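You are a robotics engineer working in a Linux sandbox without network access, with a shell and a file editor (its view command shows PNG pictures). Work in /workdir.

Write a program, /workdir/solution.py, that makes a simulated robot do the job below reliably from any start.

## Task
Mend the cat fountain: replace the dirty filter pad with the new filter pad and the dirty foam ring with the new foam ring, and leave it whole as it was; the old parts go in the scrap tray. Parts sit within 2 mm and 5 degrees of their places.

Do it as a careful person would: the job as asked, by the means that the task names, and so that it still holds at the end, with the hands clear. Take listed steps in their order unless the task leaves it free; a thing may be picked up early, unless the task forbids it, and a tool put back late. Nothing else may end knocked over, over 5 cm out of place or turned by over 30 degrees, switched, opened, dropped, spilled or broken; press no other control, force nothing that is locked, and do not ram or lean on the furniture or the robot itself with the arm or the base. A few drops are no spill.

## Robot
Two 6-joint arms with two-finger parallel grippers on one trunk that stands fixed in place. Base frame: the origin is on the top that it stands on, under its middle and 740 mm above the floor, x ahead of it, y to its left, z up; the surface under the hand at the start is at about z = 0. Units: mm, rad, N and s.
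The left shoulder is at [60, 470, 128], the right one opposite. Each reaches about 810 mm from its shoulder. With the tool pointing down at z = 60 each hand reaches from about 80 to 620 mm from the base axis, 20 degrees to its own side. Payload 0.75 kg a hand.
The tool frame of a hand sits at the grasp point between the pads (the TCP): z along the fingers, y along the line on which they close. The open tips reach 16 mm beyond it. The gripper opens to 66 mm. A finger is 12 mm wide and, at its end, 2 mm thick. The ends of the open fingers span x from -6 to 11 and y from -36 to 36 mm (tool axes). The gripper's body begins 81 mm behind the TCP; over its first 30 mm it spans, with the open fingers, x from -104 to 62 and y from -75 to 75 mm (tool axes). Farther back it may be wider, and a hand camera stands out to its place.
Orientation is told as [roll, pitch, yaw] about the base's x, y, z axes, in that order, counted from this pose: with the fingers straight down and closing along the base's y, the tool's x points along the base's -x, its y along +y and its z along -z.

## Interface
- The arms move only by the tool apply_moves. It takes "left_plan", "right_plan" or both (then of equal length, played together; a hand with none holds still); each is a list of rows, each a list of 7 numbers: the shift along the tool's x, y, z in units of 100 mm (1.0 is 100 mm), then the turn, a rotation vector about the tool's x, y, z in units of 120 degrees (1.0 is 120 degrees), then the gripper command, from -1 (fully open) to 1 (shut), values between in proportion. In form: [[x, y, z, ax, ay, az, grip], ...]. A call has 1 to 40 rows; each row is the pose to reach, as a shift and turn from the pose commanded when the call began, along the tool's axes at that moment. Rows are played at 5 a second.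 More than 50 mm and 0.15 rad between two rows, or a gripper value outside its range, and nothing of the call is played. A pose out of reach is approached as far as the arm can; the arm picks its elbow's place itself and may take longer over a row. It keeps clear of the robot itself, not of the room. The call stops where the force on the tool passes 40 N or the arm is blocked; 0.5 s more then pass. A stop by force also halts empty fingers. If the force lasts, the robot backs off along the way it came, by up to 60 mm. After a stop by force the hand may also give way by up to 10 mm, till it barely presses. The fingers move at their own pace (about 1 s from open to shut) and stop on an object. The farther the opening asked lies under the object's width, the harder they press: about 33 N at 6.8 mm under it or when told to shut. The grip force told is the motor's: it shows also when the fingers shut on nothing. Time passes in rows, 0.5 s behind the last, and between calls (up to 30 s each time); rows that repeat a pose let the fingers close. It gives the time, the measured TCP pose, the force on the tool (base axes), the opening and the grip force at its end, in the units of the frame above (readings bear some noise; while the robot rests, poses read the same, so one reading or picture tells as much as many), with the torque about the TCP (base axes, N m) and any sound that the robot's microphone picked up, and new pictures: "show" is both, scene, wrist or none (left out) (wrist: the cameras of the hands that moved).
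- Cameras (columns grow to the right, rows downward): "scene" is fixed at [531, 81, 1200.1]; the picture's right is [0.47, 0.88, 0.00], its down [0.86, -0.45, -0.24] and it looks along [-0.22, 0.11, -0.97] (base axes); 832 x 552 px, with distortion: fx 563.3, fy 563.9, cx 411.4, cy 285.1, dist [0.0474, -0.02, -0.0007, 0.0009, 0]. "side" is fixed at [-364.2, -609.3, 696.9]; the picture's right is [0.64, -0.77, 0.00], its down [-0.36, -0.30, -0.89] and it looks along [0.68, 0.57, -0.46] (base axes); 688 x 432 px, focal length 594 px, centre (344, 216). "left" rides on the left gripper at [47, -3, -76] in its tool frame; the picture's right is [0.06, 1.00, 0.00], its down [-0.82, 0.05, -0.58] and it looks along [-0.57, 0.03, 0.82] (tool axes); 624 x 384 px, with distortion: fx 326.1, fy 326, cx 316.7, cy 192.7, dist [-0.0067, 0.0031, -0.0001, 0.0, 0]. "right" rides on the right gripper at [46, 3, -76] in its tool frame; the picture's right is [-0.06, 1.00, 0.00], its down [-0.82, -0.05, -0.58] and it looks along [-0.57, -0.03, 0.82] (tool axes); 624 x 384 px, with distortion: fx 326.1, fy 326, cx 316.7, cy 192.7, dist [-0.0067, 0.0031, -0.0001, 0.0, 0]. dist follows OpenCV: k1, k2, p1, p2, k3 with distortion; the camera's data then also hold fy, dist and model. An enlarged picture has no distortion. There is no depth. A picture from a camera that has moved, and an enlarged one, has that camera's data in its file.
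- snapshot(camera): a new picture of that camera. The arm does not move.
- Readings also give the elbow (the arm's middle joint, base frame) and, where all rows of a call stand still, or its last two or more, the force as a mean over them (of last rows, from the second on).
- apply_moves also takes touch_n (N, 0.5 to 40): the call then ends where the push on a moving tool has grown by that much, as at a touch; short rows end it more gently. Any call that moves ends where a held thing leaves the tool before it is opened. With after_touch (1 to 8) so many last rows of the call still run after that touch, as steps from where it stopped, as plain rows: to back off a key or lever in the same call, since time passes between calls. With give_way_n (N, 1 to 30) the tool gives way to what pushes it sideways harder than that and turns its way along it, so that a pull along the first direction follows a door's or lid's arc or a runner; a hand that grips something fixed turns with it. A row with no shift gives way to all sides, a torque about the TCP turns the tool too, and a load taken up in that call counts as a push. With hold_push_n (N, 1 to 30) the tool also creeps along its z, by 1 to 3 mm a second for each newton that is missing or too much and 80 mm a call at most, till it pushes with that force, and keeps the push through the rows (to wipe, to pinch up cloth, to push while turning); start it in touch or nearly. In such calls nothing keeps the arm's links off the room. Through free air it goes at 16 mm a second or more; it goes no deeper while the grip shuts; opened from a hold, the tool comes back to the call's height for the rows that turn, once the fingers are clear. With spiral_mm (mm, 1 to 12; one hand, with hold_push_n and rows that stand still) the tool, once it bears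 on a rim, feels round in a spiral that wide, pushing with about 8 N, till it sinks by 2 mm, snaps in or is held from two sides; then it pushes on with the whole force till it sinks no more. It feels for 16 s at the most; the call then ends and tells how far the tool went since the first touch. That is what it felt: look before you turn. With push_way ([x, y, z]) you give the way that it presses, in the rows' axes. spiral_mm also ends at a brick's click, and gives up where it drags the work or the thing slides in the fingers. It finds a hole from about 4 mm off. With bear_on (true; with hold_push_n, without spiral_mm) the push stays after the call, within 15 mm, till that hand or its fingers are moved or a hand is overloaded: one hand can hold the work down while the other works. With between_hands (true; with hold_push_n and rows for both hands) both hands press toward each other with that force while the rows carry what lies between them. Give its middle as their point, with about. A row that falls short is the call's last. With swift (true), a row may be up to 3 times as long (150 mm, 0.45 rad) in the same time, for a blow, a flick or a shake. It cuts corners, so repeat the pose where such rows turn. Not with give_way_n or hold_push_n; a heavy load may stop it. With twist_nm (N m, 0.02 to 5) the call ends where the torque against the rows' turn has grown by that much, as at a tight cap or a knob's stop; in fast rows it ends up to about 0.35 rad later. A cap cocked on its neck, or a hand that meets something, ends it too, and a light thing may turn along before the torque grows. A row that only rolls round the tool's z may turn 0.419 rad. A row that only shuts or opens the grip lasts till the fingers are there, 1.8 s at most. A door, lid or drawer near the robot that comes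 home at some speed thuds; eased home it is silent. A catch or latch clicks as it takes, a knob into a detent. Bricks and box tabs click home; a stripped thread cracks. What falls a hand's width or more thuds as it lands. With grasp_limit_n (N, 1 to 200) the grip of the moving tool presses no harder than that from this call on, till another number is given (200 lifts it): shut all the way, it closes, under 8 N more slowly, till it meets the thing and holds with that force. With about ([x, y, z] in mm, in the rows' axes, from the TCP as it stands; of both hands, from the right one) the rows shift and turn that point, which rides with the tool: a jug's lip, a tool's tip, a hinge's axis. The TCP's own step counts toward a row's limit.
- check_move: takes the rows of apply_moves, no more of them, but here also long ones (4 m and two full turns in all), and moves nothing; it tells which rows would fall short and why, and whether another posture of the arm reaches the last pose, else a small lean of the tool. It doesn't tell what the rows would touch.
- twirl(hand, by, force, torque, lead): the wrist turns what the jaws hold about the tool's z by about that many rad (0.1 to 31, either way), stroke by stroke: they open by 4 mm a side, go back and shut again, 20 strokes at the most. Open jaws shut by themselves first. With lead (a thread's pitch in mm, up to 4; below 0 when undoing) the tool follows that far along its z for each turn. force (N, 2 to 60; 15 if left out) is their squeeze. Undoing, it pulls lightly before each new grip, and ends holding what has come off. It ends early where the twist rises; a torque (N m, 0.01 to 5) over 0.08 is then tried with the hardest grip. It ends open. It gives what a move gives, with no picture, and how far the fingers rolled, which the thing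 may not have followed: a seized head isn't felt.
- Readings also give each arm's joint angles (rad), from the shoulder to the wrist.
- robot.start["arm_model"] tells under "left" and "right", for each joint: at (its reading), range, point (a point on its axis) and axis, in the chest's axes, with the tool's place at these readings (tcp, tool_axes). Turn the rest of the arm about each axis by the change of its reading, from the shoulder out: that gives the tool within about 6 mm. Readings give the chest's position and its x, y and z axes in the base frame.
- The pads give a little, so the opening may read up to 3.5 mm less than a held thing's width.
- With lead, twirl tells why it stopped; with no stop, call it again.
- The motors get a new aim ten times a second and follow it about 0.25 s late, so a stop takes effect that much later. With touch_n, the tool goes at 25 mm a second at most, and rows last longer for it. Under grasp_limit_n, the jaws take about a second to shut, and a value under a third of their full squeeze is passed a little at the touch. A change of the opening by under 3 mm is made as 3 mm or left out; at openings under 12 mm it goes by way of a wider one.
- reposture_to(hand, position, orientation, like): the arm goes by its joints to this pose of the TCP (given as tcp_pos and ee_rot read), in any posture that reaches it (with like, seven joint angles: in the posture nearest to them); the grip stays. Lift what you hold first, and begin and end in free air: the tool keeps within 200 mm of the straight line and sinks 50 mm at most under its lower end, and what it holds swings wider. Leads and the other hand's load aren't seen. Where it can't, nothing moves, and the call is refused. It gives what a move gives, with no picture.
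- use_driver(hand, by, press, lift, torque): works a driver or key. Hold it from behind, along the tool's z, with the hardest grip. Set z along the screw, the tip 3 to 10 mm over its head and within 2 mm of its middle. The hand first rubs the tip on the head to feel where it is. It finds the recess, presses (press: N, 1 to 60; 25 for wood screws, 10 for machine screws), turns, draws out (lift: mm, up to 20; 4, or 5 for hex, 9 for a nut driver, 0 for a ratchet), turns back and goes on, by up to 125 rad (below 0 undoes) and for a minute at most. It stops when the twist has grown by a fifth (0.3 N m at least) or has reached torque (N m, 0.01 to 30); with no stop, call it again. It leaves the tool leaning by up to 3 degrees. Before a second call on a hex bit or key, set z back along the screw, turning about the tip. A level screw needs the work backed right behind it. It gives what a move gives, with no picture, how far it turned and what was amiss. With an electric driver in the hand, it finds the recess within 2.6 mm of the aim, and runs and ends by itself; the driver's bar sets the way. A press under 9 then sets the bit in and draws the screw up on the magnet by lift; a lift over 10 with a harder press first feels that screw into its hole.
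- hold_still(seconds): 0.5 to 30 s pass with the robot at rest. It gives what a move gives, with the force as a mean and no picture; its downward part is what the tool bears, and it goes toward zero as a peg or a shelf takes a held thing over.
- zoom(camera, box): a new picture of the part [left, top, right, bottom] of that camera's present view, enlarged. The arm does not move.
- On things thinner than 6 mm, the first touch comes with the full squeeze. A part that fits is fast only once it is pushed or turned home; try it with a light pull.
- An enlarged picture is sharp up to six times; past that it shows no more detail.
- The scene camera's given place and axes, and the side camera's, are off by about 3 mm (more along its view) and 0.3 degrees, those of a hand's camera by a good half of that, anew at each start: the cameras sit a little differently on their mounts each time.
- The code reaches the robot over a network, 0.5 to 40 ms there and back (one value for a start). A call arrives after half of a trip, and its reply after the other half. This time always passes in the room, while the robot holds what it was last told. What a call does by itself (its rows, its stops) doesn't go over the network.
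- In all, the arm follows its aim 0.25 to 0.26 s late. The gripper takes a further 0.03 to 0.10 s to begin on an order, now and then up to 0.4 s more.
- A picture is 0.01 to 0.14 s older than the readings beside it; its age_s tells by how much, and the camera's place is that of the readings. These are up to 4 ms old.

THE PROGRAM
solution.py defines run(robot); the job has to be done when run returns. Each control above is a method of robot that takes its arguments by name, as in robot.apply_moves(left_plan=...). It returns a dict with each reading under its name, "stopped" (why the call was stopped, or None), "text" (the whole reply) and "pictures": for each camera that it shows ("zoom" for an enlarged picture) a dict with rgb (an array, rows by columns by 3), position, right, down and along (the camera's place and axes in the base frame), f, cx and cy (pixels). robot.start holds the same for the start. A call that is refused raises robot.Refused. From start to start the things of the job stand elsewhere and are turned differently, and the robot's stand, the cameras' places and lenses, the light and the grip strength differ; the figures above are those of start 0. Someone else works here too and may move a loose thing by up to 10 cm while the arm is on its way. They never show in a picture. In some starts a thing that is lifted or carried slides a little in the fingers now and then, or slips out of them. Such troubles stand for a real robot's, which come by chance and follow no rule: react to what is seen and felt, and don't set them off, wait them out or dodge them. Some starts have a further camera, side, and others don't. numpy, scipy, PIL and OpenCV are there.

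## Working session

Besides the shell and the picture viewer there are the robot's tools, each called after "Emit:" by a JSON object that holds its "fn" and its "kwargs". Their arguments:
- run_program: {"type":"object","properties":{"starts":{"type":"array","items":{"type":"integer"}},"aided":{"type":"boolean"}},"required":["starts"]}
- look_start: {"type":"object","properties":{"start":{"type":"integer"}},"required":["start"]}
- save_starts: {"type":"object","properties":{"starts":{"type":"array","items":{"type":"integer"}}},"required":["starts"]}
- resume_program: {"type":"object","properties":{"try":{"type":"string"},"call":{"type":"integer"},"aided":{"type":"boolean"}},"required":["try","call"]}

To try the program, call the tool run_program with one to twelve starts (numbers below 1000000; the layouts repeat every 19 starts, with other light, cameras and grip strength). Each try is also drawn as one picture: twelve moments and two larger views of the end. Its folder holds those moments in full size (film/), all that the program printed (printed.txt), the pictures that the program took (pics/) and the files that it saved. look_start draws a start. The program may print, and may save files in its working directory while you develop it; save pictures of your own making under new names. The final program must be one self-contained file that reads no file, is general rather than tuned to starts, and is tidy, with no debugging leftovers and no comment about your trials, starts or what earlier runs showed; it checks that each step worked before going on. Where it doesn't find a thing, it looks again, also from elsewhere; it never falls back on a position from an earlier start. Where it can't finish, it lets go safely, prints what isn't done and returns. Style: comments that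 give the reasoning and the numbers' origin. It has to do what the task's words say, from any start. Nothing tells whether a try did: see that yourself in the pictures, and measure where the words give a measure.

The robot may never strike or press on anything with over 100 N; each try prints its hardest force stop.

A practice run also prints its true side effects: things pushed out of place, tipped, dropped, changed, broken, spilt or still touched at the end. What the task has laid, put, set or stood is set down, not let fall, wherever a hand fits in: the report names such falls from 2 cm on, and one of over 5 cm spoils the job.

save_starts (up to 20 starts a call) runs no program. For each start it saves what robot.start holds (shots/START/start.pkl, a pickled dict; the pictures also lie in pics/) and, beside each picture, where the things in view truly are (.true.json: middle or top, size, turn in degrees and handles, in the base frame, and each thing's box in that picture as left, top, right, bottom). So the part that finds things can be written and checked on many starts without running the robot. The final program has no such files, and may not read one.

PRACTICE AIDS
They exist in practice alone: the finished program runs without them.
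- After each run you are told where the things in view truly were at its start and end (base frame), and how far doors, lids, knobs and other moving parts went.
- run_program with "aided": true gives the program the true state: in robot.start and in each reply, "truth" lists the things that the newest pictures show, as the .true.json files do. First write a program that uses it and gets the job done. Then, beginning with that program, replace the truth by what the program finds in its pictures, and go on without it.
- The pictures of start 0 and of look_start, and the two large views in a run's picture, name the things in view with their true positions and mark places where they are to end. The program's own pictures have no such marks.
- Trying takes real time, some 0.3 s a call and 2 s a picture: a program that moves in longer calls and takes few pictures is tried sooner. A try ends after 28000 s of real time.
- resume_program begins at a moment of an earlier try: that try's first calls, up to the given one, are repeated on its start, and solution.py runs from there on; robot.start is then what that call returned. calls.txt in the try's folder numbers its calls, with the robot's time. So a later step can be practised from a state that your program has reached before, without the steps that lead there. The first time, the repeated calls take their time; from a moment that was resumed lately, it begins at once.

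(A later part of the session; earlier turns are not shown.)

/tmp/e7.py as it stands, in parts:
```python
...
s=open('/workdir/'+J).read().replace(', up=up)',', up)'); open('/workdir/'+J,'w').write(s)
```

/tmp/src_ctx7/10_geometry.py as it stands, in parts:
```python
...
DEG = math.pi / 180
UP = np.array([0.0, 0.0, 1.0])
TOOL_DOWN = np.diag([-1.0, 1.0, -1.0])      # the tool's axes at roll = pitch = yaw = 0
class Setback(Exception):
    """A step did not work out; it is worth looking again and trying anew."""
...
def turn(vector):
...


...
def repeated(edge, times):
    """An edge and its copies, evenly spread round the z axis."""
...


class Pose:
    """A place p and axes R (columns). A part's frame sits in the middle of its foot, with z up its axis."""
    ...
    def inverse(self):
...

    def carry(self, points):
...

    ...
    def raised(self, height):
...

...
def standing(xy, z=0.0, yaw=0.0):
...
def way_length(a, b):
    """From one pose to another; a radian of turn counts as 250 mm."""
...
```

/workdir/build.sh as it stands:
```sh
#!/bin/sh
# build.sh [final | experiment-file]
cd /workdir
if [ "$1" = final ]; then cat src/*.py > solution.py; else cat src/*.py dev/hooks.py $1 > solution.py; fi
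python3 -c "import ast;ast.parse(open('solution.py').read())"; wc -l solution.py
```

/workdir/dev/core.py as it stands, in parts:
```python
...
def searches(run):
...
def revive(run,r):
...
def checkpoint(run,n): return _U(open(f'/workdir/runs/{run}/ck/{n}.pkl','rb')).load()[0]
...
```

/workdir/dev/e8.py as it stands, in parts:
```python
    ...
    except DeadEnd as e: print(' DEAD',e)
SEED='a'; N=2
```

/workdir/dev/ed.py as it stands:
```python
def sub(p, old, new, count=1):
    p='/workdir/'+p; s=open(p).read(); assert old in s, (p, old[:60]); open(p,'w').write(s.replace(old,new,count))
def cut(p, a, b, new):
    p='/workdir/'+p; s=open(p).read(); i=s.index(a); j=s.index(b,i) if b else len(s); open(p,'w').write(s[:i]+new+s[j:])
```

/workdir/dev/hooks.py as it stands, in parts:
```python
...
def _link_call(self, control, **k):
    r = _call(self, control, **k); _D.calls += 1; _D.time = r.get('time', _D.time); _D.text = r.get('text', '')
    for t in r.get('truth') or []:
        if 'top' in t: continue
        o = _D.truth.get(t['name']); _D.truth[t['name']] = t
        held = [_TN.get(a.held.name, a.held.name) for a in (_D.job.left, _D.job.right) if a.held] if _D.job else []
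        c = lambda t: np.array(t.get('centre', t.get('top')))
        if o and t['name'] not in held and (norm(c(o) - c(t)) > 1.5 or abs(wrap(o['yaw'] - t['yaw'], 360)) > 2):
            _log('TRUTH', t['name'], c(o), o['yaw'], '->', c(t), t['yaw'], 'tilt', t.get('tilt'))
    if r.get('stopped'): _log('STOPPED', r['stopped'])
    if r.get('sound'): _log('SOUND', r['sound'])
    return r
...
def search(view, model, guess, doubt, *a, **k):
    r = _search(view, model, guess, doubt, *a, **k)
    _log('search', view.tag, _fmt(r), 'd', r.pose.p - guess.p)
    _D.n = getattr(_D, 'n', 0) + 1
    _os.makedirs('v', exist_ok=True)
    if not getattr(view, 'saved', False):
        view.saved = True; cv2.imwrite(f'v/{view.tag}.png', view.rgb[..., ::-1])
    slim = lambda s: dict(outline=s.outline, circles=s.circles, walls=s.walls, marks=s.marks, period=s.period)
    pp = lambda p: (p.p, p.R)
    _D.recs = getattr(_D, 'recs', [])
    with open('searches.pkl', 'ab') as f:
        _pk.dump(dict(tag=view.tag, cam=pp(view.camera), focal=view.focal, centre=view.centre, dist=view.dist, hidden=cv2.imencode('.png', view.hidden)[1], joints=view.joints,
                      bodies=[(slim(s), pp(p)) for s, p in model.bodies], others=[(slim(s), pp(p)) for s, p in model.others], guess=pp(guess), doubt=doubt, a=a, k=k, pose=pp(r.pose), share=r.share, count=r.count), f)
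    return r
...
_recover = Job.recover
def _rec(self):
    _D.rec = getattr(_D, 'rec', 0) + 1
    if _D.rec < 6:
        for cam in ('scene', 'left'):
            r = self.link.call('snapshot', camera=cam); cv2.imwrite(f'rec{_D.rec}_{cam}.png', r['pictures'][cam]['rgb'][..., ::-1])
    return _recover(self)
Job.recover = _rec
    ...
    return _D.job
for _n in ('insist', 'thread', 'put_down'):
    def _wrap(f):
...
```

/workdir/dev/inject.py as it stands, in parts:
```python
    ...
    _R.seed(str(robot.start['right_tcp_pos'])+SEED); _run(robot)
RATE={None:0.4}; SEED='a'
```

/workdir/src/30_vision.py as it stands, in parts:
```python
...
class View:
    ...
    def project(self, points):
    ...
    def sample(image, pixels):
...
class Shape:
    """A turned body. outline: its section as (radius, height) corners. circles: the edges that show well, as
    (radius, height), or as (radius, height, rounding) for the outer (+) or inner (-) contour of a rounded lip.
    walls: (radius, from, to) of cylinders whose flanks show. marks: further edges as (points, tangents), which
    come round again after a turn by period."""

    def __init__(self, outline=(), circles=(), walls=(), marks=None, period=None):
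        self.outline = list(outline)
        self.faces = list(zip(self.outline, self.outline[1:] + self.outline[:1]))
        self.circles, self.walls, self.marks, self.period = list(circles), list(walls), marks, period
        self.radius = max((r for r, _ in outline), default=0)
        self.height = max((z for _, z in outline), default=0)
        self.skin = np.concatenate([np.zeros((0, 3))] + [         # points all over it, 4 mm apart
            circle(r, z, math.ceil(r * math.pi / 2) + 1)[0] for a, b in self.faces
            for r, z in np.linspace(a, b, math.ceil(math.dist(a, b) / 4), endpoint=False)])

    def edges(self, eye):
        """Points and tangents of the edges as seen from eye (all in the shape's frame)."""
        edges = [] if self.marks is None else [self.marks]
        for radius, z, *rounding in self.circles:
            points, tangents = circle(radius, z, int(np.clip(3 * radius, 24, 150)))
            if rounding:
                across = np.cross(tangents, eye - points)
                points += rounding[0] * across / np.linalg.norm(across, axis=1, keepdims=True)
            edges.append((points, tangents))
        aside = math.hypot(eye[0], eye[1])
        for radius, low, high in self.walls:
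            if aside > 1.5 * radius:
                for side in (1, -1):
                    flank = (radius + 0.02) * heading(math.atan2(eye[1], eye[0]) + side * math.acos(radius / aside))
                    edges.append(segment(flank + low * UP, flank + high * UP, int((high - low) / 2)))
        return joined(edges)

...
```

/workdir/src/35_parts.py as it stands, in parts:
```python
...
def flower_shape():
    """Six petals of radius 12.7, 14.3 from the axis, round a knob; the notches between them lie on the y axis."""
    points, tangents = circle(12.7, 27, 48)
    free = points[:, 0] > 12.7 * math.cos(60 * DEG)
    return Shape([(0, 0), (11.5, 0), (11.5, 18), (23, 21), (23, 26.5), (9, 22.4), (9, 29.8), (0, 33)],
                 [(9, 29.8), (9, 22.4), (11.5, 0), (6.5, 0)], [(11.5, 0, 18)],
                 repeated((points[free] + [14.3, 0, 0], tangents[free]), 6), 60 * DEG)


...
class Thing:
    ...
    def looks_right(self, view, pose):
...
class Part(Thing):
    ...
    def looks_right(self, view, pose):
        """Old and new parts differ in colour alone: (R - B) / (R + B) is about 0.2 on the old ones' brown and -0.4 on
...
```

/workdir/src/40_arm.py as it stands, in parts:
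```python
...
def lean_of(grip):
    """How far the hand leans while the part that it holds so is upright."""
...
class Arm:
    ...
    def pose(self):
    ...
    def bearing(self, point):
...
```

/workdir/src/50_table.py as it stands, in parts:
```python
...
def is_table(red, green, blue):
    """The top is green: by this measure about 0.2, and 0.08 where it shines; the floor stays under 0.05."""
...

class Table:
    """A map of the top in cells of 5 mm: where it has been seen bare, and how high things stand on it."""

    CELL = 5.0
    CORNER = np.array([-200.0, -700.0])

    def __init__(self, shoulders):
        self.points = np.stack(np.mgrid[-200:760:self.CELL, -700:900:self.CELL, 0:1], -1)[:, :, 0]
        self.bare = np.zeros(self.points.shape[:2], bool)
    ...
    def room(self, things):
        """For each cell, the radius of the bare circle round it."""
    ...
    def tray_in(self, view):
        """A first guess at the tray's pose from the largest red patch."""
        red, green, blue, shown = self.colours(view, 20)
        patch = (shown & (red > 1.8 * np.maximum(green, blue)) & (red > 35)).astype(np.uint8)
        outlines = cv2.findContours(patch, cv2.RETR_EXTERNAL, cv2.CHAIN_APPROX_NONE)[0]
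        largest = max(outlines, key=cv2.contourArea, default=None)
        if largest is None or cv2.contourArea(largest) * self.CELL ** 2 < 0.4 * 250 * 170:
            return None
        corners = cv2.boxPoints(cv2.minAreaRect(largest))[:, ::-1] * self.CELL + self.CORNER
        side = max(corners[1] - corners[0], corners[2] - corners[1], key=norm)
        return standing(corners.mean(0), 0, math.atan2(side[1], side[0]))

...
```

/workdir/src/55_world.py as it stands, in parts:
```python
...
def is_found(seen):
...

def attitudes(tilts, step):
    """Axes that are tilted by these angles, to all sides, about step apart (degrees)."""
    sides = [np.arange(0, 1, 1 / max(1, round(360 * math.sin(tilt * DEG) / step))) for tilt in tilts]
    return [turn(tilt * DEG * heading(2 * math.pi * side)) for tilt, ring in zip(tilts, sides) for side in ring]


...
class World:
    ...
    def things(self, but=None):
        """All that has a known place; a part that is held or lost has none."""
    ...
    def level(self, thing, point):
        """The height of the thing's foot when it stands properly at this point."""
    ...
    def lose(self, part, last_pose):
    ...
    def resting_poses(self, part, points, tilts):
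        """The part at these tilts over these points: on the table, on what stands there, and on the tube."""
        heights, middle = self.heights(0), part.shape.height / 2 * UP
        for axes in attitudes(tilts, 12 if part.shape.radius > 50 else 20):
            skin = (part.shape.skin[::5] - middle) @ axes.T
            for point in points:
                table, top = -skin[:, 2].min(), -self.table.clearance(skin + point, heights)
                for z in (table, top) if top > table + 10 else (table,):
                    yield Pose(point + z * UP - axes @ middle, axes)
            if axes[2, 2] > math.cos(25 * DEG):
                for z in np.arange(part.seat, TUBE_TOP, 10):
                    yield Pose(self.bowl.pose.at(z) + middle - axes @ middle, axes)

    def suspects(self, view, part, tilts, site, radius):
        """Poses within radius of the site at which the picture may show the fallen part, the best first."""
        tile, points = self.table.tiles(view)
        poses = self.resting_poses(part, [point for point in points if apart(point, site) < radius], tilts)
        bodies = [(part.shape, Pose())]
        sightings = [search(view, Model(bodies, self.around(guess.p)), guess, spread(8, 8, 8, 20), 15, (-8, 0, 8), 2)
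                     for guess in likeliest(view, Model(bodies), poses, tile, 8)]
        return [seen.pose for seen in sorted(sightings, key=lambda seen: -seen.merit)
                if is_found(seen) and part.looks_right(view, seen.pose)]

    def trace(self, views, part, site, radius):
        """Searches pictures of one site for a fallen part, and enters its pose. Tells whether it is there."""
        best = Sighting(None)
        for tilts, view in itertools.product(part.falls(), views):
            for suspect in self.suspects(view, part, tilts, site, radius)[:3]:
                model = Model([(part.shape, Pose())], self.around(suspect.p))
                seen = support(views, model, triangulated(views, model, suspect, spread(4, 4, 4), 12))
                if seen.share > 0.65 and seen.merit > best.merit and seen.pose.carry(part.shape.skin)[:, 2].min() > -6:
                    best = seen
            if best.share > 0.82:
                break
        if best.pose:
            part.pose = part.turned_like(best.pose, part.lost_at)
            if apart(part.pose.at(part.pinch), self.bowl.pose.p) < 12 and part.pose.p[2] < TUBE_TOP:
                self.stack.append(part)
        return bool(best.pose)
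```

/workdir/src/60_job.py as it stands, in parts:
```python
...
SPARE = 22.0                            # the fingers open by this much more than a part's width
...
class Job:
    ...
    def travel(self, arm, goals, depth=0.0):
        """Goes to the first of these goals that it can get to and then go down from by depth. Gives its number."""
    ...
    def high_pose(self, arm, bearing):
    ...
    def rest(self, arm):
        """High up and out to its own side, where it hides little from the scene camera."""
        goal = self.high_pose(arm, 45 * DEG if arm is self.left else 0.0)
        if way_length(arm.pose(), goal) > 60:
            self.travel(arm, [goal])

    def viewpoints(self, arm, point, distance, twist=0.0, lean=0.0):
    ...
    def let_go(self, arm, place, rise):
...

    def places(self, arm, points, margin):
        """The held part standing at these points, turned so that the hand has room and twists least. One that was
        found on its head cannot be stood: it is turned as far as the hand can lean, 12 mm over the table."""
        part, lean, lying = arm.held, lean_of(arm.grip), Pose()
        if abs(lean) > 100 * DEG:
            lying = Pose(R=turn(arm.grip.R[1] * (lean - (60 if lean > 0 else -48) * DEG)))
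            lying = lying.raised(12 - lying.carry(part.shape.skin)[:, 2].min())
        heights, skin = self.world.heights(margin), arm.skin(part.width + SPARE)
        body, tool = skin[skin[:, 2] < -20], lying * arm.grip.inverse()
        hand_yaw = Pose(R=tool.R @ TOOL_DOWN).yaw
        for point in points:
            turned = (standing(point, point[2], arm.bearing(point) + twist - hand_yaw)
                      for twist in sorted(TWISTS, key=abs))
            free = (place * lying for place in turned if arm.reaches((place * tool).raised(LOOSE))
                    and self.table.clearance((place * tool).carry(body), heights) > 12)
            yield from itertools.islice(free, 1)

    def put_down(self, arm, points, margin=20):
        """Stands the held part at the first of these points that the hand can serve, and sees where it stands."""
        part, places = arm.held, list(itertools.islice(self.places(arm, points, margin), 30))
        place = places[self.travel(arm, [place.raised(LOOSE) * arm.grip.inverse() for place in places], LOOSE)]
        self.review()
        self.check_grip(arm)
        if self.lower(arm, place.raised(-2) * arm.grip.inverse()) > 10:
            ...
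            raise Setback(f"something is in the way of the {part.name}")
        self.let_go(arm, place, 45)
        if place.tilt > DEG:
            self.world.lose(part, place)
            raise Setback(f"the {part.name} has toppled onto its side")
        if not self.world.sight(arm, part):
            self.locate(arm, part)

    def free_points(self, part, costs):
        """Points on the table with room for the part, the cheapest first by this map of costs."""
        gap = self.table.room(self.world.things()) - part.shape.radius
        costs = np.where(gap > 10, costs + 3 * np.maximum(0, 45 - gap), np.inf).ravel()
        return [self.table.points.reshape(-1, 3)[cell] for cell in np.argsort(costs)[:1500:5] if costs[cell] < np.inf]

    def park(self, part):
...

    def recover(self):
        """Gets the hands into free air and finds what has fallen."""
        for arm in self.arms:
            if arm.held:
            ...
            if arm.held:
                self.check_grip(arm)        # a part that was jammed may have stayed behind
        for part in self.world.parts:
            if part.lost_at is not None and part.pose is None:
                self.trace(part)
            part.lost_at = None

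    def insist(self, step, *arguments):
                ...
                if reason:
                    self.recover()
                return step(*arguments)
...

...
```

View /tmp/m.png

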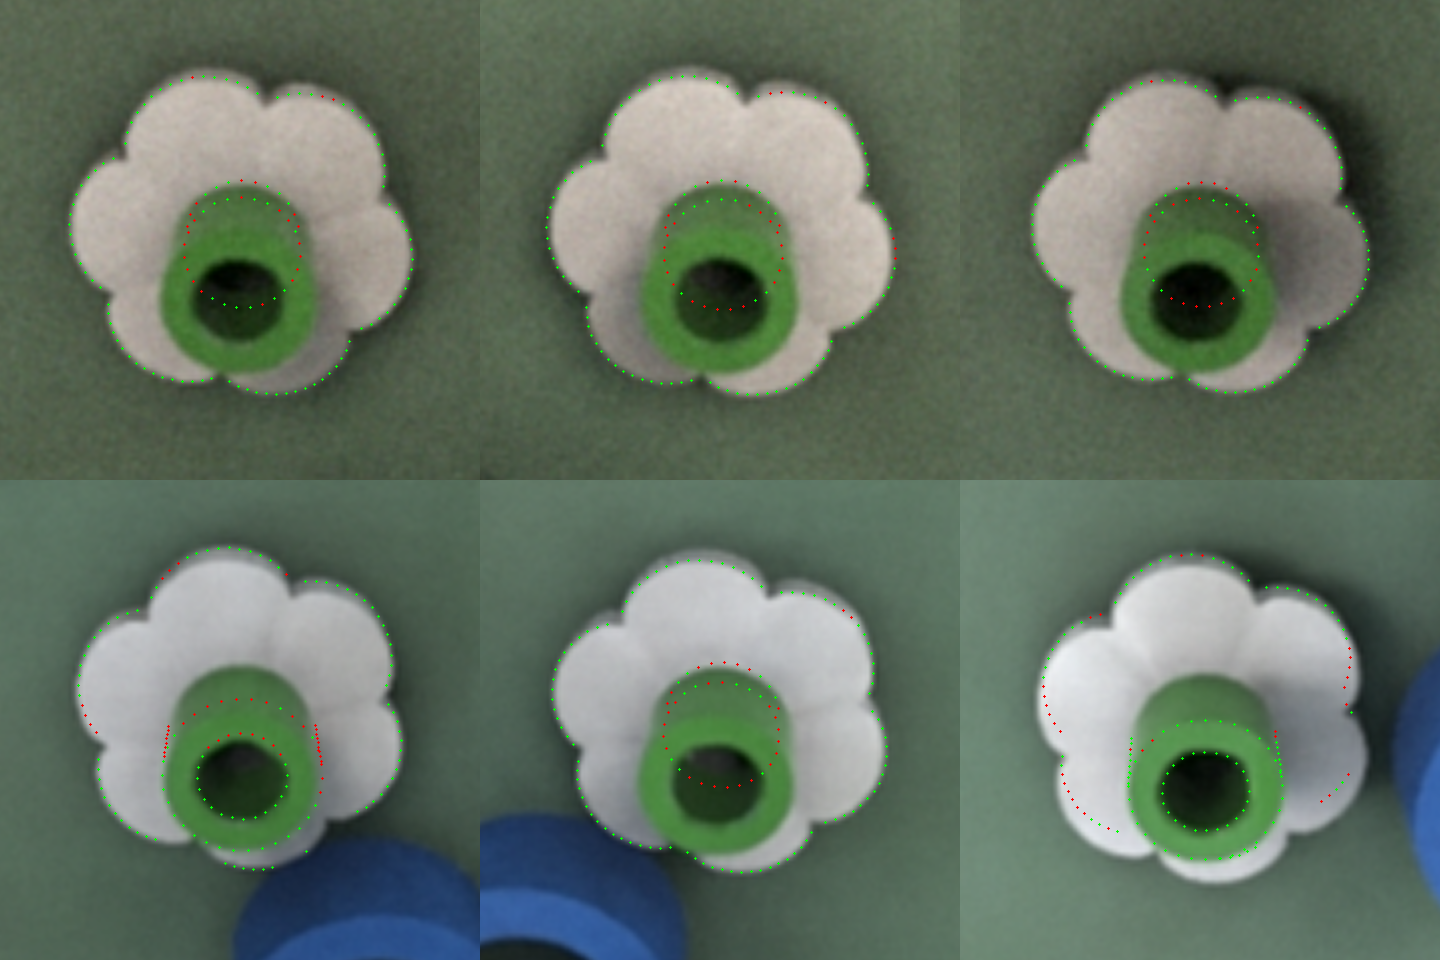

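```bash
cd /workdir; cat > /tmp/p.py <<'E'
exec(open('/workdir/dev/ed.py').read())
sub('src/30_vision.py','''    come round again after a turn by period."""

    def __init__(self, outline=(), circles=(), walls=(), marks=None, period=None):
''','''    come round again after a turn by period, and lie lower by thickness when seen from below."""

    def __init__(self, outline=(), circles=(), walls=(), marks=None, period=None, thickness=0.0):
''')
sub('src/30_vision.py','''self.marks, self.period = list(circles), list(walls), marks, period
''','''self.marks, self.period = list(circles), list(walls), marks, period
        self.thickness = thickness
''')
sub('src/30_vision.py','''[] if self.marks is None else [self.marks]''','''[] if self.marks is None else [(self.marks[0] - (eye[2] < 0) * self.thickness * UP, self.marks[1])]''')
sub('src/35_parts.py','''(11.5, 18), (23, 21), (23, 26.5), (9, 22.4), (9, 29.8), (0, 33)],
                 [(9, 29.8), (9, 22.4), (11.5, 0), (6.5, 0)], [(11.5, 0, 18)],
                 repeated((points[free] + [14.3, 0, 0], tangents[free]), 6), 60 * DEG)''','''(11.5, 18), (23, 22), (23, 26.5), (9, 22.4), (9, 29.8), (0, 33)],
                 [(9, 29.8), (9, 22.4), (11.5, 0), (6.5, 0)], [(11.5, 0, 18)],
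                 repeated((points[free] + [14.3, 0, 0], tangents[free]), 6), 60 * DEG, thickness=5.5)''')
sub('src/50_table.py','''class Table:''','''def is_tray(red, green, blue):
    return (red > 1.8 * np.maximum(green, blue)) & (red > 35)


class Table:''')
sub('src/50_table.py','''(shown & (red > 1.8 * np.maximum(green, blue)) & (red > 35))''','''(shown & is_tray(red, green, blue))''')
sub('src/55_world.py','''def attitudes(''','''def is_solid(view, shape, pose):
    """In a grainy picture, edges turn up anywhere. A real part also hides the table or the tray behind it."""
    colours = view.sample(cv2.blur(view.rgb, (3, 3)), view.project(pose.carry(shape.skin))).astype(float).T
    return (is_table(*colours) | is_tray(*colours)).mean() < 0.6


def attitudes(''')
sub('src/55_world.py','''if is_found(seen) and part.looks_right(view, seen.pose)]''','''if is_found(seen) and part.looks_right(view, seen.pose) and is_solid(view, part.shape, seen.pose)]''')
sub('src/60_job.py','''        """High up and out to its own side, where it hides little from the scene camera."""
        goal = self.high_pose(arm, 45 * DEG if arm is self.left else 0.0)
        if way_length(arm.pose(), goal) > 60:
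            self.travel(arm, [goal])
''','''        """High up and out to its own side, where it hides little from the scene camera. From a tight corner, the hand
        first draws straight back."""
        goal, back = (self.high_pose(arm, bearing) for bearing in (45 * DEG * (arm is self.left), arm.bearing(arm.pose().p)))
        if way_length(arm.pose(), goal) > 60 and self.travel(arm, [goal, back]):
            self.travel(arm, [goal])
''')
cut('src/60_job.py','    def places(self, arm, points, margin):','        for point in points:\n            turned','''    def places(self, arm, points, margin):
        """The held part standing at these points, turned so that the hand has room and twists least. After a fall it
        may be held so askew that it has to be tipped to keep the hand off the table. It then rights itself, or, if it
        was found on its head, topples onto its side; 12 mm of air let the hand turn it far enough for that."""
        heights, skin = self.world.heights(margin), arm.skin(arm.held.width + SPARE)
        body = skin[skin[:, 2] < -20]
        for tip in range(0, 120, 5):
            lying = Pose(R=turn(arm.grip.R[1] * math.copysign(tip * DEG, lean_of(arm.grip))))
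            lying = lying.raised(12 * (tip > 45) - lying.carry(arm.held.shape.skin)[:, 2].min())
            tool = lying * arm.grip.inverse()
            if tool.carry(body)[:, 2].min() > 13:
                break
        hand_yaw = Pose(R=tool.R @ TOOL_DOWN).yaw
''')
sub('src/60_job.py','''        self.let_go(arm, place, 45)
        if place.tilt > DEG:
            self.world.lose(part, place)
            raise Setback(f"the {part.name} has toppled onto its side")
''','''        self.let_go(arm, standing(place.p, self.world.level(part, place.p), place.yaw), 45)
        if place.tilt > 45 * DEG:
            self.world.lose(part, place)
            raise Setback(f"the {part.name} has toppled onto its side")
''')
sub('src/60_job.py','''        gap = self.table.room(self.world.things()) - part.shape.radius
        costs = np.where(gap > 10, costs + 3 * np.maximum(0, 45 - gap), np.inf).ravel()
''','''        gap = self.table.room(self.world.things()) - part.shape.radius
        wanted = 45 if (part.pinch, part.width) == part.hold else 110       # on its side it needs a leaning hand
        costs = np.where(gap > 10, costs + 3 * np.maximum(0, wanted - gap), np.inf).ravel()
''')
sub('src/60_job.py','''    def recover(self):
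''','''    def recover(self, reason):
''')
sub('src/60_job.py','''        # a part that was jammed may have stayed behind
''','''        # a part that was jammed may have stayed behind
            if isinstance(reason, NoWay):
                self.rest(arm)
''')
sub('src/60_job.py','self.recover()','self.recover(reason)')
sub('dev/hooks.py','def _rec(self):','def _rec(self, reason):')
sub('dev/hooks.py','return _recover(self)','return _recover(self, reason)')
sub('dev/hooks.py','period=s.period)','period=s.period, thickness=s.thickness)')
sub('dev/hooks.py',"for _n in ('insist', 'thread', 'put_down'):","for _n in ('insist', 'thread', 'put_down', 'trace'):")
E
python3 /tmp/p.py; cat > /tmp/a.py <<'E'
exec(open('/workdir/dev/core.py').read())
import os
for run,tags,site in (('038_start33',('v028','v029','v030'),(382,300)),('038_start32',('v028','v029','v030'),(391,190)),('037_start35',('v037','v038','v039'),(295,158))):
    n=sorted(int(f[:-4]) for f in os.listdir(f'/workdir/runs/{run}/ck'))[1]
    job=checkpoint(run,n); w=job.world; old=w.flower
    for t in w.things(): t.shape.thickness=0
    part=World(None,[job.left.shoulder,job.right.shoulder]).flower; w.stack.remove(old); old.pose=None; part.lost_at=Pose()
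    S=searches(run); views=[revive(run,{**[r for r in S if r['tag']==t][0]})[0] for t in tags]
    _s=support
    def support(*a):
        r=_s(*a); out.append((round(r.share,2),r.count,round(r.pose.tilt/DEG),round(r.pose.p[2]))); return r
    out=[]; t0=time.time(); print(w.trace(views,part,np.array(site),46),part.pose and (part.pose.p,part.pose.tilt/DEG),round(time.time()-t0),sorted(set(out))[-6:]); support=_s
E
python3 /tmp/a.py
```

```text
True (array([378.87, 298.63,  32.67]), 179.13555996973477) 56 [(0.76, 312, 2, -15), (0.77, 313, 2, -15), (0.77, 314, 2, -15), (0.86, 445, 179, 33), (0.87, 447, 179, 33), (0.87, 450, 179, 33)]
True (array([390.2 , 191.09,  33.3 ]), 178.88173665643077) 71 [(0.66, 257, 6, -15), (0.66, 258, 6, -15), (0.67, 260, 4, -15), (0.68, 265, 4, -15), (0.86, 427, 179, 33), (0.87, 432, 179, 33)]
True (array([300.5 , 150.93,   3.64]), 43.177547430668625) 69 [(0.61, 165, 22, 1), (0.62, 163, 19, 6), (0.63, 203, 137, 39), (0.75, 215, 43, 4), (0.76, 216, 43, 4), (0.77, 219, 43, 4)]
```

```bash
cd /workdir; sed -i "s/SEED='a'/SEED='b'/" dev/e8.py; ./build.sh dev/e8.py
```

```text
2117 solution.py
```

Emit:
{"fn": "run_program", "kwargs": {"starts": [30,31,32,33,34,35], "aided": true}}

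```text
start 30: the program ran to its end; ended at 453 s after 263 calls; force stops 0; side effects: cf flower on the floor; picture: runs/039_start30/film.png
truly, at the start (base frame, mm): cat fountain bowl middle [251.0, 158.0, 69.0], turned -73.0 degrees; foam ring middle [412.0, 284.0, 13.0], turned -31.0 degrees; filter pad middle [293.0, 468.0, 11.0], turned 32.0 degrees; steel dome middle [251.0, 158.0, 98.0], turned -73.0 degrees; flower spout middle [251.0, 158.0, 139.0], turned -73.0 degrees; scrap tray top [440.0, -120.0, 4.0], turned -90.0 degrees; leaflet middle [590.0, 307.0, 133.0], turned -86.0 degrees
truly, at the end (base frame, mm): cat fountain bowl middle [251.0, 158.0, 69.0], turned -73.0 degrees; foam ring middle [412.0, 284.0, 13.0], turned -31.0 degrees; filter pad middle [293.0, 468.0, 11.0], turned 32.0 degrees; steel dome middle [251.0, 158.0, 98.0], turned -73.0 degrees; flower spout middle [-535.0, 221.0, -723.0], turned -46.0 degrees; scrap tray top [440.0, -120.0, 4.0], turned -90.0 degrees; leaflet middle [590.0, 307.0, 133.0], turned -86.0 degrees
park found ([49.0, 158.0, 18.0], 52) true [51.0, 160.0, 19.0] 52
install miss False true [-535.0, 221.0, -723.0] 0
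 miss False true [-535.0, 221.0, -723.0] 0
 miss False true [-535.0, 221.0, -723.0] 0
 DEAD the flower spout fell and is nowhere to be seen
calls 263 time 453 cpu 638

start 31: the program ran to its end; ended at 364 s after 1360 calls; force stops 0; side effects: none; picture: runs/039_start31/film.png
truly, at the start (base frame, mm): cat fountain bowl middle [111.0, 142.0, 69.0], turned -90.0 degrees; foam ring middle [296.0, 122.0, 13.0], turned 169.0 degrees; filter pad middle [225.0, 388.0, 11.0], turned -109.0 degrees; steel dome middle [111.0, 142.0, 98.0], turned -90.0 degrees; flower spout middle [111.0, 142.0, 139.0], turned -90.0 degrees; scrap tray top [340.0, -120.0, 4.0], turned -90.0 degrees; leaflet middle [486.0, 259.0, 133.0], turned -91.0 degrees
truly, at the end (base frame, mm): cat fountain bowl middle [111.0, 142.0, 69.0], turned -90.0 degrees; foam ring middle [296.0, 122.0, 13.0], turned 169.0 degrees; filter pad middle [225.0, 388.0, 11.0], turned -109.0 degrees; steel dome middle [111.0, 142.0, 98.0], turned -90.0 degrees; flower spout middle [-47.0, 347.0, 19.0], turned -168.0 degrees; scrap tray top [340.0, -120.0, 4.0], turned -90.0 degrees
park found ([-54.0, 347.0, 19.0], 53) true [-47.0, 347.0, 19.0] 52
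 DEAD the left arm has no way there
calls 1360 time 362 cpu 65

start 32: the program ran to its end; ended at 1198 s after 694 calls; force stops 0; side effects: cf flower on the floor; picture: runs/039_start32/film.png
truly, at the start (base frame, mm): cat fountain bowl middle [194.0, 215.0, 69.0], turned -79.0 degrees; foam ring middle [444.0, 179.0, 13.0], turned -128.0 degrees; filter pad middle [344.0, 414.0, 11.0], turned 89.0 degrees; steel dome middle [194.0, 215.0, 98.0], turned -79.0 degrees; flower spout middle [194.0, 215.0, 139.0], turned -79.0 degrees; scrap tray top [440.0, -120.0, 4.0], turned -90.0 degrees
truly, at the end (base frame, mm): cat fountain bowl middle [194.0, 215.0, 69.0], turned -79.0 degrees; foam ring middle [444.0, 179.0, 13.0], turned -128.0 degrees; filter pad middle [344.0, 414.0, 11.0], turned 89.0 degrees; steel dome middle [194.0, 215.0, 98.0], turned -79.0 degrees; flower spout middle [624.0, 136.0, -721.0], turned -40.0 degrees; scrap tray top [440.0, -120.0, 4.0], turned -90.0 degrees; leaflet middle [597.0, 257.0, 133.0], turned -90.0 degrees; scrap tray middle [440.0, -120.0, 15.0], turned -90.0 degrees
park found ([-2.0, 154.0, 16.0], 179) true [2.0, 150.0, 17.0] 180
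 found ([282.0, 603.0, 18.0], 52) true [284.0, 601.0, 19.0] 52
install found ([30.0, 262.0, 16.0], 179) true [34.0, 258.0, 17.0] 180
 found ([282.0, 600.0, 17.0], 52) true [284.0, 598.0, 19.0] 52
park found ([-2.0, 288.0, 16.0], 179) true [2.0, 283.0, 17.0] 180
 found ([276.0, 613.0, 17.0], 52) true [278.0, 610.0, 19.0] 52
install miss False true [624.0, 136.0, -721.0] 52
 miss False true [624.0, 136.0, -721.0] 52
 miss False true [624.0, 136.0, -721.0] 52
 miss False true [624.0, 136.0, -721.0] 52
 DEAD the flower spout fell and is nowhere to be seen
calls 694 time 1198 cpu 960

start 33: the program ran to its end; ended at 1411 s after 843 calls; force stops 0; side effects: none; picture: runs/039_start33/film.png
truly, at the start (base frame, mm): cat fountain bowl middle [185.0, 95.0, 69.0], turned -90.0 degrees; foam ring middle [213.0, 261.0, 13.0], turned -168.0 degrees; filter pad middle [283.0, 533.0, 11.0], turned 51.0 degrees; steel dome middle [185.0, 95.0, 98.0], turned -90.0 degrees; flower spout middle [185.0, 95.0, 139.0], turned -90.0 degrees; scrap tray top [390.0, -120.0, 4.0], turned -90.0 degrees; leaflet middle [540.0, 243.0, 133.0], turned -91.0 degrees
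truly, at the end (base frame, mm): cat fountain bowl middle [185.0, 95.0, 69.0], turned -90.0 degrees; foam ring middle [213.0, 261.0, 13.0], turned -168.0 degrees; filter pad middle [283.0, 533.0, 11.0], turned 51.0 degrees; steel dome middle [185.0, 95.0, 98.0], turned -90.0 degrees; flower spout middle [185.0, 95.0, 139.0], turned -30.0 degrees; scrap tray top [392.0, -124.0, 4.0], turned -90.0 degrees; leaflet middle [540.0, 243.0, 133.0], turned -91.0 degrees; scrap tray middle [392.0, -124.0, 15.0], turned -90.0 degrees
park found ([401.0, 52.0, 19.0], 52) true [396.0, 47.0, 19.0] 52
install found ([19.0, 111.0, 16.0], 179) true [13.0, 109.0, 17.0] 180
 found ([-14.0, 190.0, 17.0], 52) true [-19.0, 189.0, 19.0] 52
park found ([387.0, 161.0, 16.0], 179) true [383.0, 156.0, 17.0] 180
 found ([-3.0, 209.0, 18.0], 52) true [-7.0, 207.0, 19.0] 52
install found ([29.0, 253.0, 16.0], 179) true [25.0, 251.0, 17.0] 180
 found ([3.0, 205.0, 18.0], 52) true [-2.0, 204.0, 19.0] 52
calls 843 time 1411 cpu 392

start 34: the program ran to its end; ended at 1018 s after 639 calls; force stops 0; side effects: none; picture: runs/039_start34/film.png
truly, at the start (base frame, mm): cat fountain bowl middle [204.0, 108.0, 69.0], turned -132.0 degrees; foam ring middle [283.0, 321.0, 13.0], turned 37.0 degrees; filter pad middle [266.0, 460.0, 11.0], turned -15.0 degrees; steel dome middle [204.0, 108.0, 98.0], turned -132.0 degrees; flower spout middle [204.0, 108.0, 139.0], turned -132.0 degrees; scrap tray top [440.0, -120.0, 4.0], turned -90.0 degrees; leaflet middle [568.0, 251.0, 133.0], turned -89.0 degrees
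truly, at the end (base frame, mm): cat fountain bowl middle [204.0, 108.0, 69.0], turned -132.0 degrees; foam ring middle [283.0, 321.0, 13.0], turned 37.0 degrees; filter pad middle [266.0, 460.0, 11.0], turned -15.0 degrees; steel dome middle [204.0, 108.0, 98.0], turned -132.0 degrees; flower spout middle [204.0, 108.0, 139.0], turned -12.0 degrees; scrap tray top [440.0, -120.0, 4.0], turned -90.0 degrees; leaflet middle [568.0, 251.0, 133.0], turned -89.0 degrees; scrap tray middle [440.0, -120.0, 15.0], turned -90.0 degrees
park found ([402.0, 52.0, 19.0], 52) true [399.0, 49.0, 19.0] 52
install miss False true [319.0, 148.0, 19.0] 52
 miss False true [319.0, 148.0, 19.0] 52
 miss False true [319.0, 148.0, 19.0] 52
 found ([320.0, 152.0, 21.0], 52) true [319.0, 148.0, 19.0] 52
park found ([444.0, 134.0, 18.0], 52) true [442.0, 131.0, 19.0] 52
install found ([87.0, 135.0, 16.0], 1) true [85.0, 131.0, 17.0] 0
calls 639 time 1018 cpu 797

start 35: the program ran to its end; ended at 1002 s after 714 calls; force stops 0; side effects: cf flower on the floor; picture: runs/039_start35/film.png
truly, at the start (base frame, mm): cat fountain bowl middle [185.0, 147.0, 69.0], turned -128.0 degrees; foam ring middle [340.0, 348.0, 13.0], turned 113.0 degrees; filter pad middle [401.0, 580.0, 11.0], turned 166.0 degrees; steel dome middle [185.0, 147.0, 98.0], turned -128.0 degrees; flower spout middle [185.0, 147.0, 139.0], turned -128.0 degrees; scrap tray top [440.0, -120.0, 4.0], turned -90.0 degrees; leaflet middle [604.0, 230.0, 133.0], turned -90.0 degrees
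truly, at the end (base frame, mm): cat fountain bowl middle [185.0, 147.0, 69.0], turned -128.0 degrees; foam ring middle [340.0, 348.0, 13.0], turned 113.0 degrees; filter pad middle [401.0, 580.0, 11.0], turned 166.0 degrees; steel dome middle [185.0, 147.0, 98.0], turned -128.0 degrees; flower spout middle [-25.0, 685.0, -721.0], turned -50.0 degrees; scrap tray top [440.0, -120.0, 4.0], turned -90.0 degrees
park found ([295.0, 166.0, 17.0], 1) true [298.0, 170.0, 17.0] 0
install found ([362.0, 41.0, 18.0], 52) true [365.0, 46.0, 19.0] 52
park found ([59.0, 165.0, 18.0], 52) true [61.0, 168.0, 19.0] 52
install found ([118.0, 177.0, 50.0], 89) true [-25.0, 685.0, -721.0] 52
 DEAD the left arm has no way there
calls 714 time 1002 cpu 472
```

```bash
cd /workdir; grep -n "TRUTH scrap" runs/039_start33/log.txt | cut -c1-150; c=$(grep "TRUTH scrap" runs/039_start33/log.txt | head -1 | awk '{print $1}'); dev/lg 039_start33 $((c-14)) $c 'search|GAUGE|SUPPORT' | tail -16 | cut -c1-170; grep -E " trace \(" runs/039_start34/log.txt | sed -E 's/  */ /g' | cut -c1-120;  grep -E "SUPPORT" runs/039_start34/log.txt | sed -E 's/  */ /g' | awk '{k=$1; match($0,/share[0-9.]+/); s=substr($0,RSTART+5,4); if(s>b[k]){b[k]=s; l[k]=$0}} END{for(k in l) print l[k]}' | sort -n | cut -c1-120
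```

```text
839 sight left flower spout 20 v147
839 search v147 [<[189.23 98.33 0.12] tilt0.2 yaw-0.0> share0.89 n247] d [-0.43 0.06 0.12]
839 add True [<[189.51 98.4 74.13] tilt0.3 yaw-0.0> share0.91 n128] label96 cost28 n31 place[189.56 98.36]
839 search v147 [<[189.86 98.49 122.03] tilt0.0 yaw0.7> share0.88 n119] d [0.29 0.13 0.03]
839 = True <[189.85 98.49 122.] tilt0.0 yaw0.7> true[185. 95. 139.] foot122.0 tilt0 yaw-30.0
839 locate left flower spout -0.96
840 SYNC [-0. 0. 0.39] [-0.11 0.04 -0.] 1.1
842 along <H[217.61 137.5 233.56] lean0.0 yaw-126> off[-2.4 1.12 -0.33] [0.2 0.2 0.11] F[1.9 -6.1 0.2] w65.8
843 sight left flower spout 20 v148
843 search v148 [<[189.2 98.09 -0.38] tilt0.3 yaw0.3> share0.93 n256] d [-0.36 -0.27 -0.38]
843 add True [<[189.47 98.27 73.86] tilt0.2 yaw0.3> share0.92 n127] label96 cost28 n32 place[189.52 98.34]
843 search v148 [<[189.98 98.77 122.01] tilt0.0 yaw0.3> share0.96 n131] d [0.17 0.29 0.01]
843 = True <[190. 98.77 122.] tilt0.0 yaw0.3> true[185. 95. 139.] foot122.0 tilt0 yaw-30.0
843 gauge left flower spout (v147,v148)
843 GAUGE ['[<[189.68 98.5 122.32] tilt0.2 yaw0.3> share0.86 n117]', '[<[189.83 99.02 122.24] tilt0.6 yaw0.2> share0.97 n132]'] <[189.9 98.46 121.83] tilt0.3 yaw0.3> dz -
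843 = <[189.94 98.59 122.] tilt0.0 yaw0.3> true[185. 95. 139.] foot122.0 tilt0 yaw-30.0
 114 151.4 11s trace (v028,v029,v030) flower spout [402.6 49.22] 46.10
 208 301.6 45s trace (v043,v044,v045) flower spout [323.17 160.95] 46.10
 221 348.5 143s trace (v046,v047,v048) flower spout [205.17 112.69 150.31] 130
 273 451.3 515s trace (v057,v058,v059) flower spout [236.96 20.89] 46.10
 317 533.5 647s trace (v062,v063,v064) flower spout [323.49 160.79] 46.10
 455 741.7 755s trace (v087,v088,v089) flower spout [449.21 134.02] 46.10
 541 890.8 789s trace (v102,v103,v104) flower spout [ 70.75 143.43] 46.10
 114 151.4 43s SUPPORT [<[400.64 65.41 9.03] tilt52.3 yaw-2.9> share0.84 n400]
 208 301.6 85s SUPPORT [<[308.93 144.71 10.35] tilt51.8 yaw40.7> share0.64 n290]
 221 348.5 330s SUPPORT [<[165.31 72.21 31.8 ] tilt84.5 yaw41.5> share0.70 n0]
 273 451.3 599s SUPPORT [<[214.79 52.6 19.92] tilt89.4 yaw-10.6> share0.70 n0]
 317 533.5 684s SUPPORT [<[308.73 144.77 10.76] tilt51.8 yaw40.6> share0.72 n325]
 455 741.7 786s SUPPORT [<[439.23 146.53 8.35] tilt52.2 yaw12.2> share0.87 n414]
 541 890.8 791s SUPPORT [<[ 87.2 135. -0.12] tilt1.1 yaw37.2> share0.94 n383]
```

```bash
cd /workdir; python3 - <<'E'
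exec(open('/workdir/dev/ed.py').read())
sub('src/55_world.py','if seen.share > 0.65 and seen.merit > best.merit and','if is_found(seen) and seen.merit > best.merit and')
sub('dev/hooks.py',"        if 'top' in t: continue\n","        if 'top' in t: t = {**t, 'name': t['name'] + ' top'}\n")
sub('dev/inject.py',"RATE={None:0.4}; SEED='a'","RATE={None:0.3,'flower spout':0,'pump cage':0.7,'dirty foam ring':0.6,'new foam ring':0.6}; SEED='b'")
E
cat > dev/inj <<'E'
#!/bin/sh
for d in /workdir/runs/$1*; do echo "== $(basename $d)"; awk '/!!/{ if (last==$1) next; last=$1; k=$0; sub(/.*(Setback|NoWay|DeadEnd)/,"",k); if (k==pk) next; pk=k } /STOPPED/{pk=""} /STOPPED|!!/{ if ($0 !~ /injected slip|slipped out|along Setback/) print } / trace \(/{t=1} t&&/= (True|False).*true/{print; t=0}' $d/log.txt | sed -E 's/^ *([0-9]+) +[0-9.]+ +[0-9]+s/\1/; s/  */ /g; s/\[ /[/g; s/ \]/]/g; s/; the commanded pose.*//; s/\.[0-9]*//g; s/ yaw-?[0-9]+//g; s/STOPPED //' | cut -c1-110 | head -${2:-20}; done
E
./build.sh dev/inject.py
```

```text
2108 solution.py
```

Emit:
{"fn": "run_program", "kwargs": {"starts": [20,21,22,23,24,25,26,27], "aided": true}}

```text
start 20: the program ran to its end; ended at 1153 s after 847 calls; force stops 0; side effects: none; picture: runs/040_start20/film.png
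truly, at the start (base frame, mm): cat fountain bowl middle [246.0, 139.0, 69.0], turned -74.0 degrees; foam ring middle [229.0, 302.0, 13.0], turned -84.0 degrees; filter pad middle [264.0, 505.0, 11.0], turned 73.0 degrees; steel dome middle [246.0, 139.0, 98.0], turned -74.0 degrees; flower spout middle [246.0, 139.0, 139.0], turned -74.0 degrees; scrap tray top [440.0, -120.0, 4.0], turned -90.0 degrees; leaflet middle [576.0, 281.0, 133.0], turned -96.0 degrees
truly, at the end (base frame, mm): cat fountain bowl middle [246.0, 140.0, 69.0], turned -74.0 degrees; foam ring middle [246.0, 139.0, 30.0], turned -102.0 degrees; filter pad middle [246.0, 139.0, 78.0], turned -13.0 degrees; steel dome middle [246.0, 140.0, 98.0], turned -74.0 degrees; flower spout middle [246.0, 139.0, 139.0], turned -73.0 degrees; dirty filter pad middle [448.0, -167.0, 15.0], turned -123.0 degrees; dirty foam ring middle [438.0, -53.0, 17.0], turned -63.0 degrees; scrap tray top [440.0, -120.0, 4.0], turned -90.0 degrees
The fountain is mended.
calls 847 time 1152 cpu 52

start 21: the program ran to its end; ended at 1112 s after 828 calls; force stops 0; side effects: none; picture: runs/040_start21/film.png
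truly, at the start (base frame, mm): cat fountain bowl middle [187.0, 117.0, 69.0], turned -122.0 degrees; foam ring middle [359.0, 326.0, 13.0], turned -87.0 degrees; filter pad middle [286.0, 514.0, 11.0], turned -10.0 degrees; steel dome middle [187.0, 117.0, 98.0], turned -122.0 degrees; flower spout middle [187.0, 117.0, 139.0], turned -122.0 degrees; scrap tray top [440.0, -120.0, 4.0], turned -90.0 degrees; leaflet middle [589.0, 256.0, 133.0], turned -92.0 degrees
truly, at the end (base frame, mm): cat fountain bowl middle [187.0, 117.0, 69.0], turned -122.0 degrees; foam ring middle [187.0, 116.0, 30.0], turned -115.0 degrees; filter pad middle [186.0, 116.0, 78.0], turned -62.0 degrees; steel dome middle [186.0, 116.0, 98.0], turned -122.0 degrees; flower spout middle [187.0, 116.0, 139.0], turned -122.0 degrees; dirty filter pad middle [440.0, -161.0, 15.0], turned -168.0 degrees; dirty foam ring middle [438.0, -50.0, 17.0], turned -101.0 degrees; scrap tray top [440.0, -120.0, 4.0], turned -90.0 degrees
The fountain is mended.
calls 828 time 1111 cpu 47

start 22: the program ran to its end; ended at 1139 s after 883 calls; force stops 0; side effects: none; picture: runs/040_start22/film.png
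truly, at the start (base frame, mm): cat fountain bowl middle [329.0, 155.0, 69.0], turned -123.0 degrees; foam ring middle [228.0, 360.0, 13.0], turned -32.0 degrees; filter pad middle [340.0, 510.0, 11.0], turned 77.0 degrees; steel dome middle [329.0, 155.0, 98.0], turned -123.0 degrees; flower spout middle [329.0, 155.0, 139.0], turned -123.0 degrees; scrap tray top [440.0, -120.0, 4.0], turned -90.0 degrees
truly, at the end (base frame, mm): cat fountain bowl middle [328.0, 156.0, 69.0], turned -123.0 degrees; foam ring middle [329.0, 155.0, 30.0], turned 23.0 degrees; filter pad middle [329.0, 155.0, 78.0], turned -3.0 degrees; steel dome middle [328.0, 156.0, 98.0], turned -117.0 degrees; flower spout middle [328.0, 156.0, 139.0], turned -123.0 degrees; dirty filter pad middle [439.0, -161.0, 15.0], turned 178.0 degrees; dirty foam ring middle [440.0, -52.0, 17.0], turned -130.0 degrees; scrap tray top [440.0, -120.0, 4.0], turned -90.0 degrees
The fountain is mended.
calls 883 time 1138 cpu 49

start 23: the program ran to its end; ended at 1198 s after 896 calls; force stops 0; side effects: none; picture: runs/040_start23/film.png
truly, at the start (base frame, mm): cat fountain bowl middle [168.0, 213.0, 69.0], turned -168.0 degrees; foam ring middle [321.0, 214.0, 13.0], turned 96.0 degrees; filter pad middle [283.0, 446.0, 11.0], turned -91.0 degrees; steel dome middle [168.0, 213.0, 98.0], turned -168.0 degrees; flower spout middle [168.0, 213.0, 139.0], turned -168.0 degrees; scrap tray top [390.0, -120.0, 4.0], turned -90.0 degrees; leaflet middle [554.0, 230.0, 133.0], turned -90.0 degrees
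truly, at the end (base frame, mm): cat fountain bowl middle [167.0, 213.0, 69.0], turned -168.0 degrees; foam ring middle [167.0, 212.0, 30.0], turned 159.0 degrees; filter pad middle [168.0, 213.0, 78.0], turned -168.0 degrees; steel dome middle [168.0, 213.0, 98.0], turned -175.0 degrees; flower spout middle [168.0, 213.0, 139.0], turned -168.0 degrees; dirty filter pad middle [389.0, -161.0, 15.0], turned 151.0 degrees; dirty foam ring middle [389.0, -50.0, 17.0], turned -159.0 degrees; scrap tray top [389.0, -108.0, 4.0], turned -89.0 degrees
The fountain is mended.
calls 896 time 1197 cpu 52

start 24: the program ran to its end; ended at 1115 s after 838 calls; force stops 0; side effects: none; picture: runs/040_start24/film.png
truly, at the start (base frame, mm): cat fountain bowl middle [249.0, 202.0, 69.0], turned -130.0 degrees; foam ring middle [427.0, 264.0, 13.0], turned -77.0 degrees; filter pad middle [362.0, 538.0, 11.0], turned -56.0 degrees; steel dome middle [249.0, 202.0, 98.0], turned -130.0 degrees; flower spout middle [249.0, 202.0, 139.0], turned -130.0 degrees; scrap tray top [440.0, -120.0, 4.0], turned -90.0 degrees; leaflet middle [597.0, 242.0, 133.0], turned -92.0 degrees
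truly, at the end (base frame, mm): cat fountain bowl middle [249.0, 202.0, 69.0], turned -130.0 degrees; foam ring middle [250.0, 202.0, 30.0], turned -64.0 degrees; filter pad middle [250.0, 202.0, 78.0], turned -130.0 degrees; steel dome middle [249.0, 202.0, 98.0], turned -130.0 degrees; flower spout middle [249.0, 202.0, 139.0], turned -129.0 degrees; dirty filter pad middle [444.0, -164.0, 15.0], turned 175.0 degrees; dirty foam ring middle [441.0, -53.0, 17.0], turned -130.0 degrees; scrap tray top [440.0, -120.0, 4.0], turned -90.0 degrees
The fountain is mended.
calls 838 time 1115 cpu 52

start 25: the program ran to its end; ended at 1440 s after 989 calls; force stops 0; side effects: none; picture: runs/040_start25/film.png
truly, at the start (base frame, mm): cat fountain bowl middle [228.0, 254.0, 69.0], turned -104.0 degrees; foam ring middle [393.0, 370.0, 13.0], turned 172.0 degrees; filter pad middle [403.0, 569.0, 11.0], turned 24.0 degrees; steel dome middle [228.0, 254.0, 98.0], turned -104.0 degrees; flower spout middle [228.0, 254.0, 139.0], turned -104.0 degrees; scrap tray top [440.0, -120.0, 4.0], turned -90.0 degrees; leaflet middle [604.0, 230.0, 133.0], turned -90.0 degrees
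truly, at the end (base frame, mm): cat fountain bowl middle [229.0, 255.0, 69.0], turned -105.0 degrees; foam ring middle [229.0, 255.0, 30.0], turned 154.0 degrees; filter pad middle [229.0, 255.0, 78.0], turned -44.0 degrees; steel dome middle [229.0, 255.0, 98.0], turned -104.0 degrees; flower spout middle [228.0, 255.0, 139.0], turned -104.0 degrees; dirty filter pad middle [442.0, -160.0, 15.0], turned -166.0 degrees; dirty foam ring middle [434.0, -36.0, 17.0], turned -105.0 degrees; scrap tray top [440.0, -121.0, 4.0], turned -90.0 degrees
The fountain is mended.
calls 989 time 1440 cpu 241

start 26: the program ran to its end; ended at 1251 s after 888 calls; force stops 0; side effects: none; picture: runs/040_start26/film.png
truly, at the start (base frame, mm): cat fountain bowl middle [319.0, 123.0, 69.0], turned -95.0 degrees; foam ring middle [400.0, 486.0, 13.0], turned 118.0 degrees; filter pad middle [224.0, 337.0, 11.0], turned -122.0 degrees; steel dome middle [319.0, 123.0, 98.0], turned -95.0 degrees; flower spout middle [319.0, 123.0, 139.0], turned -95.0 degrees; scrap tray top [440.0, -120.0, 4.0], turned -90.0 degrees; leaflet middle [582.0, 256.0, 133.0], turned -95.0 degrees
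truly, at the end (base frame, mm): cat fountain bowl middle [319.0, 123.0, 69.0], turned -95.0 degrees; foam ring middle [319.0, 123.0, 30.0], turned 61.0 degrees; filter pad middle [318.0, 122.0, 78.0], turned -155.0 degrees; steel dome middle [319.0, 123.0, 98.0], turned -91.0 degrees; flower spout middle [319.0, 123.0, 139.0], turned -95.0 degrees; dirty filter pad middle [442.0, -160.0, 15.0], turned -141.0 degrees; dirty foam ring middle [407.0, -71.0, 17.0], turned 88.0 degrees; scrap tray top [440.0, -120.0, 4.0], turned -90.0 degrees
The fountain is mended.
calls 888 time 1250 cpu 261

start 27: the program ran to its end; ended at 1152 s after 854 calls; force stops 0; side effects: none; picture: runs/040_start27/film.png
truly, at the start (base frame, mm): cat fountain bowl middle [197.0, 166.0, 69.0], turned -74.0 degrees; foam ring middle [367.0, 202.0, 13.0], turned -47.0 degrees; filter pad middle [362.0, 439.0, 11.0], turned -50.0 degrees; steel dome middle [197.0, 166.0, 98.0], turned -74.0 degrees; flower spout middle [197.0, 166.0, 139.0], turned -74.0 degrees; scrap tray top [440.0, -120.0, 4.0], turned -90.0 degrees; leaflet middle [581.0, 261.0, 133.0], turned -89.0 degrees
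truly, at the end (base frame, mm): cat fountain bowl middle [196.0, 166.0, 69.0], turned -74.0 degrees; foam ring middle [196.0, 165.0, 30.0], turned -18.0 degrees; filter pad middle [197.0, 167.0, 78.0], turned -134.0 degrees; steel dome middle [196.0, 166.0, 98.0], turned -53.0 degrees; flower spout middle [196.0, 167.0, 139.0], turned -75.0 degrees; dirty filter pad middle [440.0, -161.0, 15.0], turned -123.0 degrees; dirty foam ring middle [440.0, -50.0, 17.0], turned -62.0 degrees; scrap tray top [440.0, -120.0, 4.0], turned -90.0 degrees
The fountain is mended.
calls 854 time 1151 cpu 49
```

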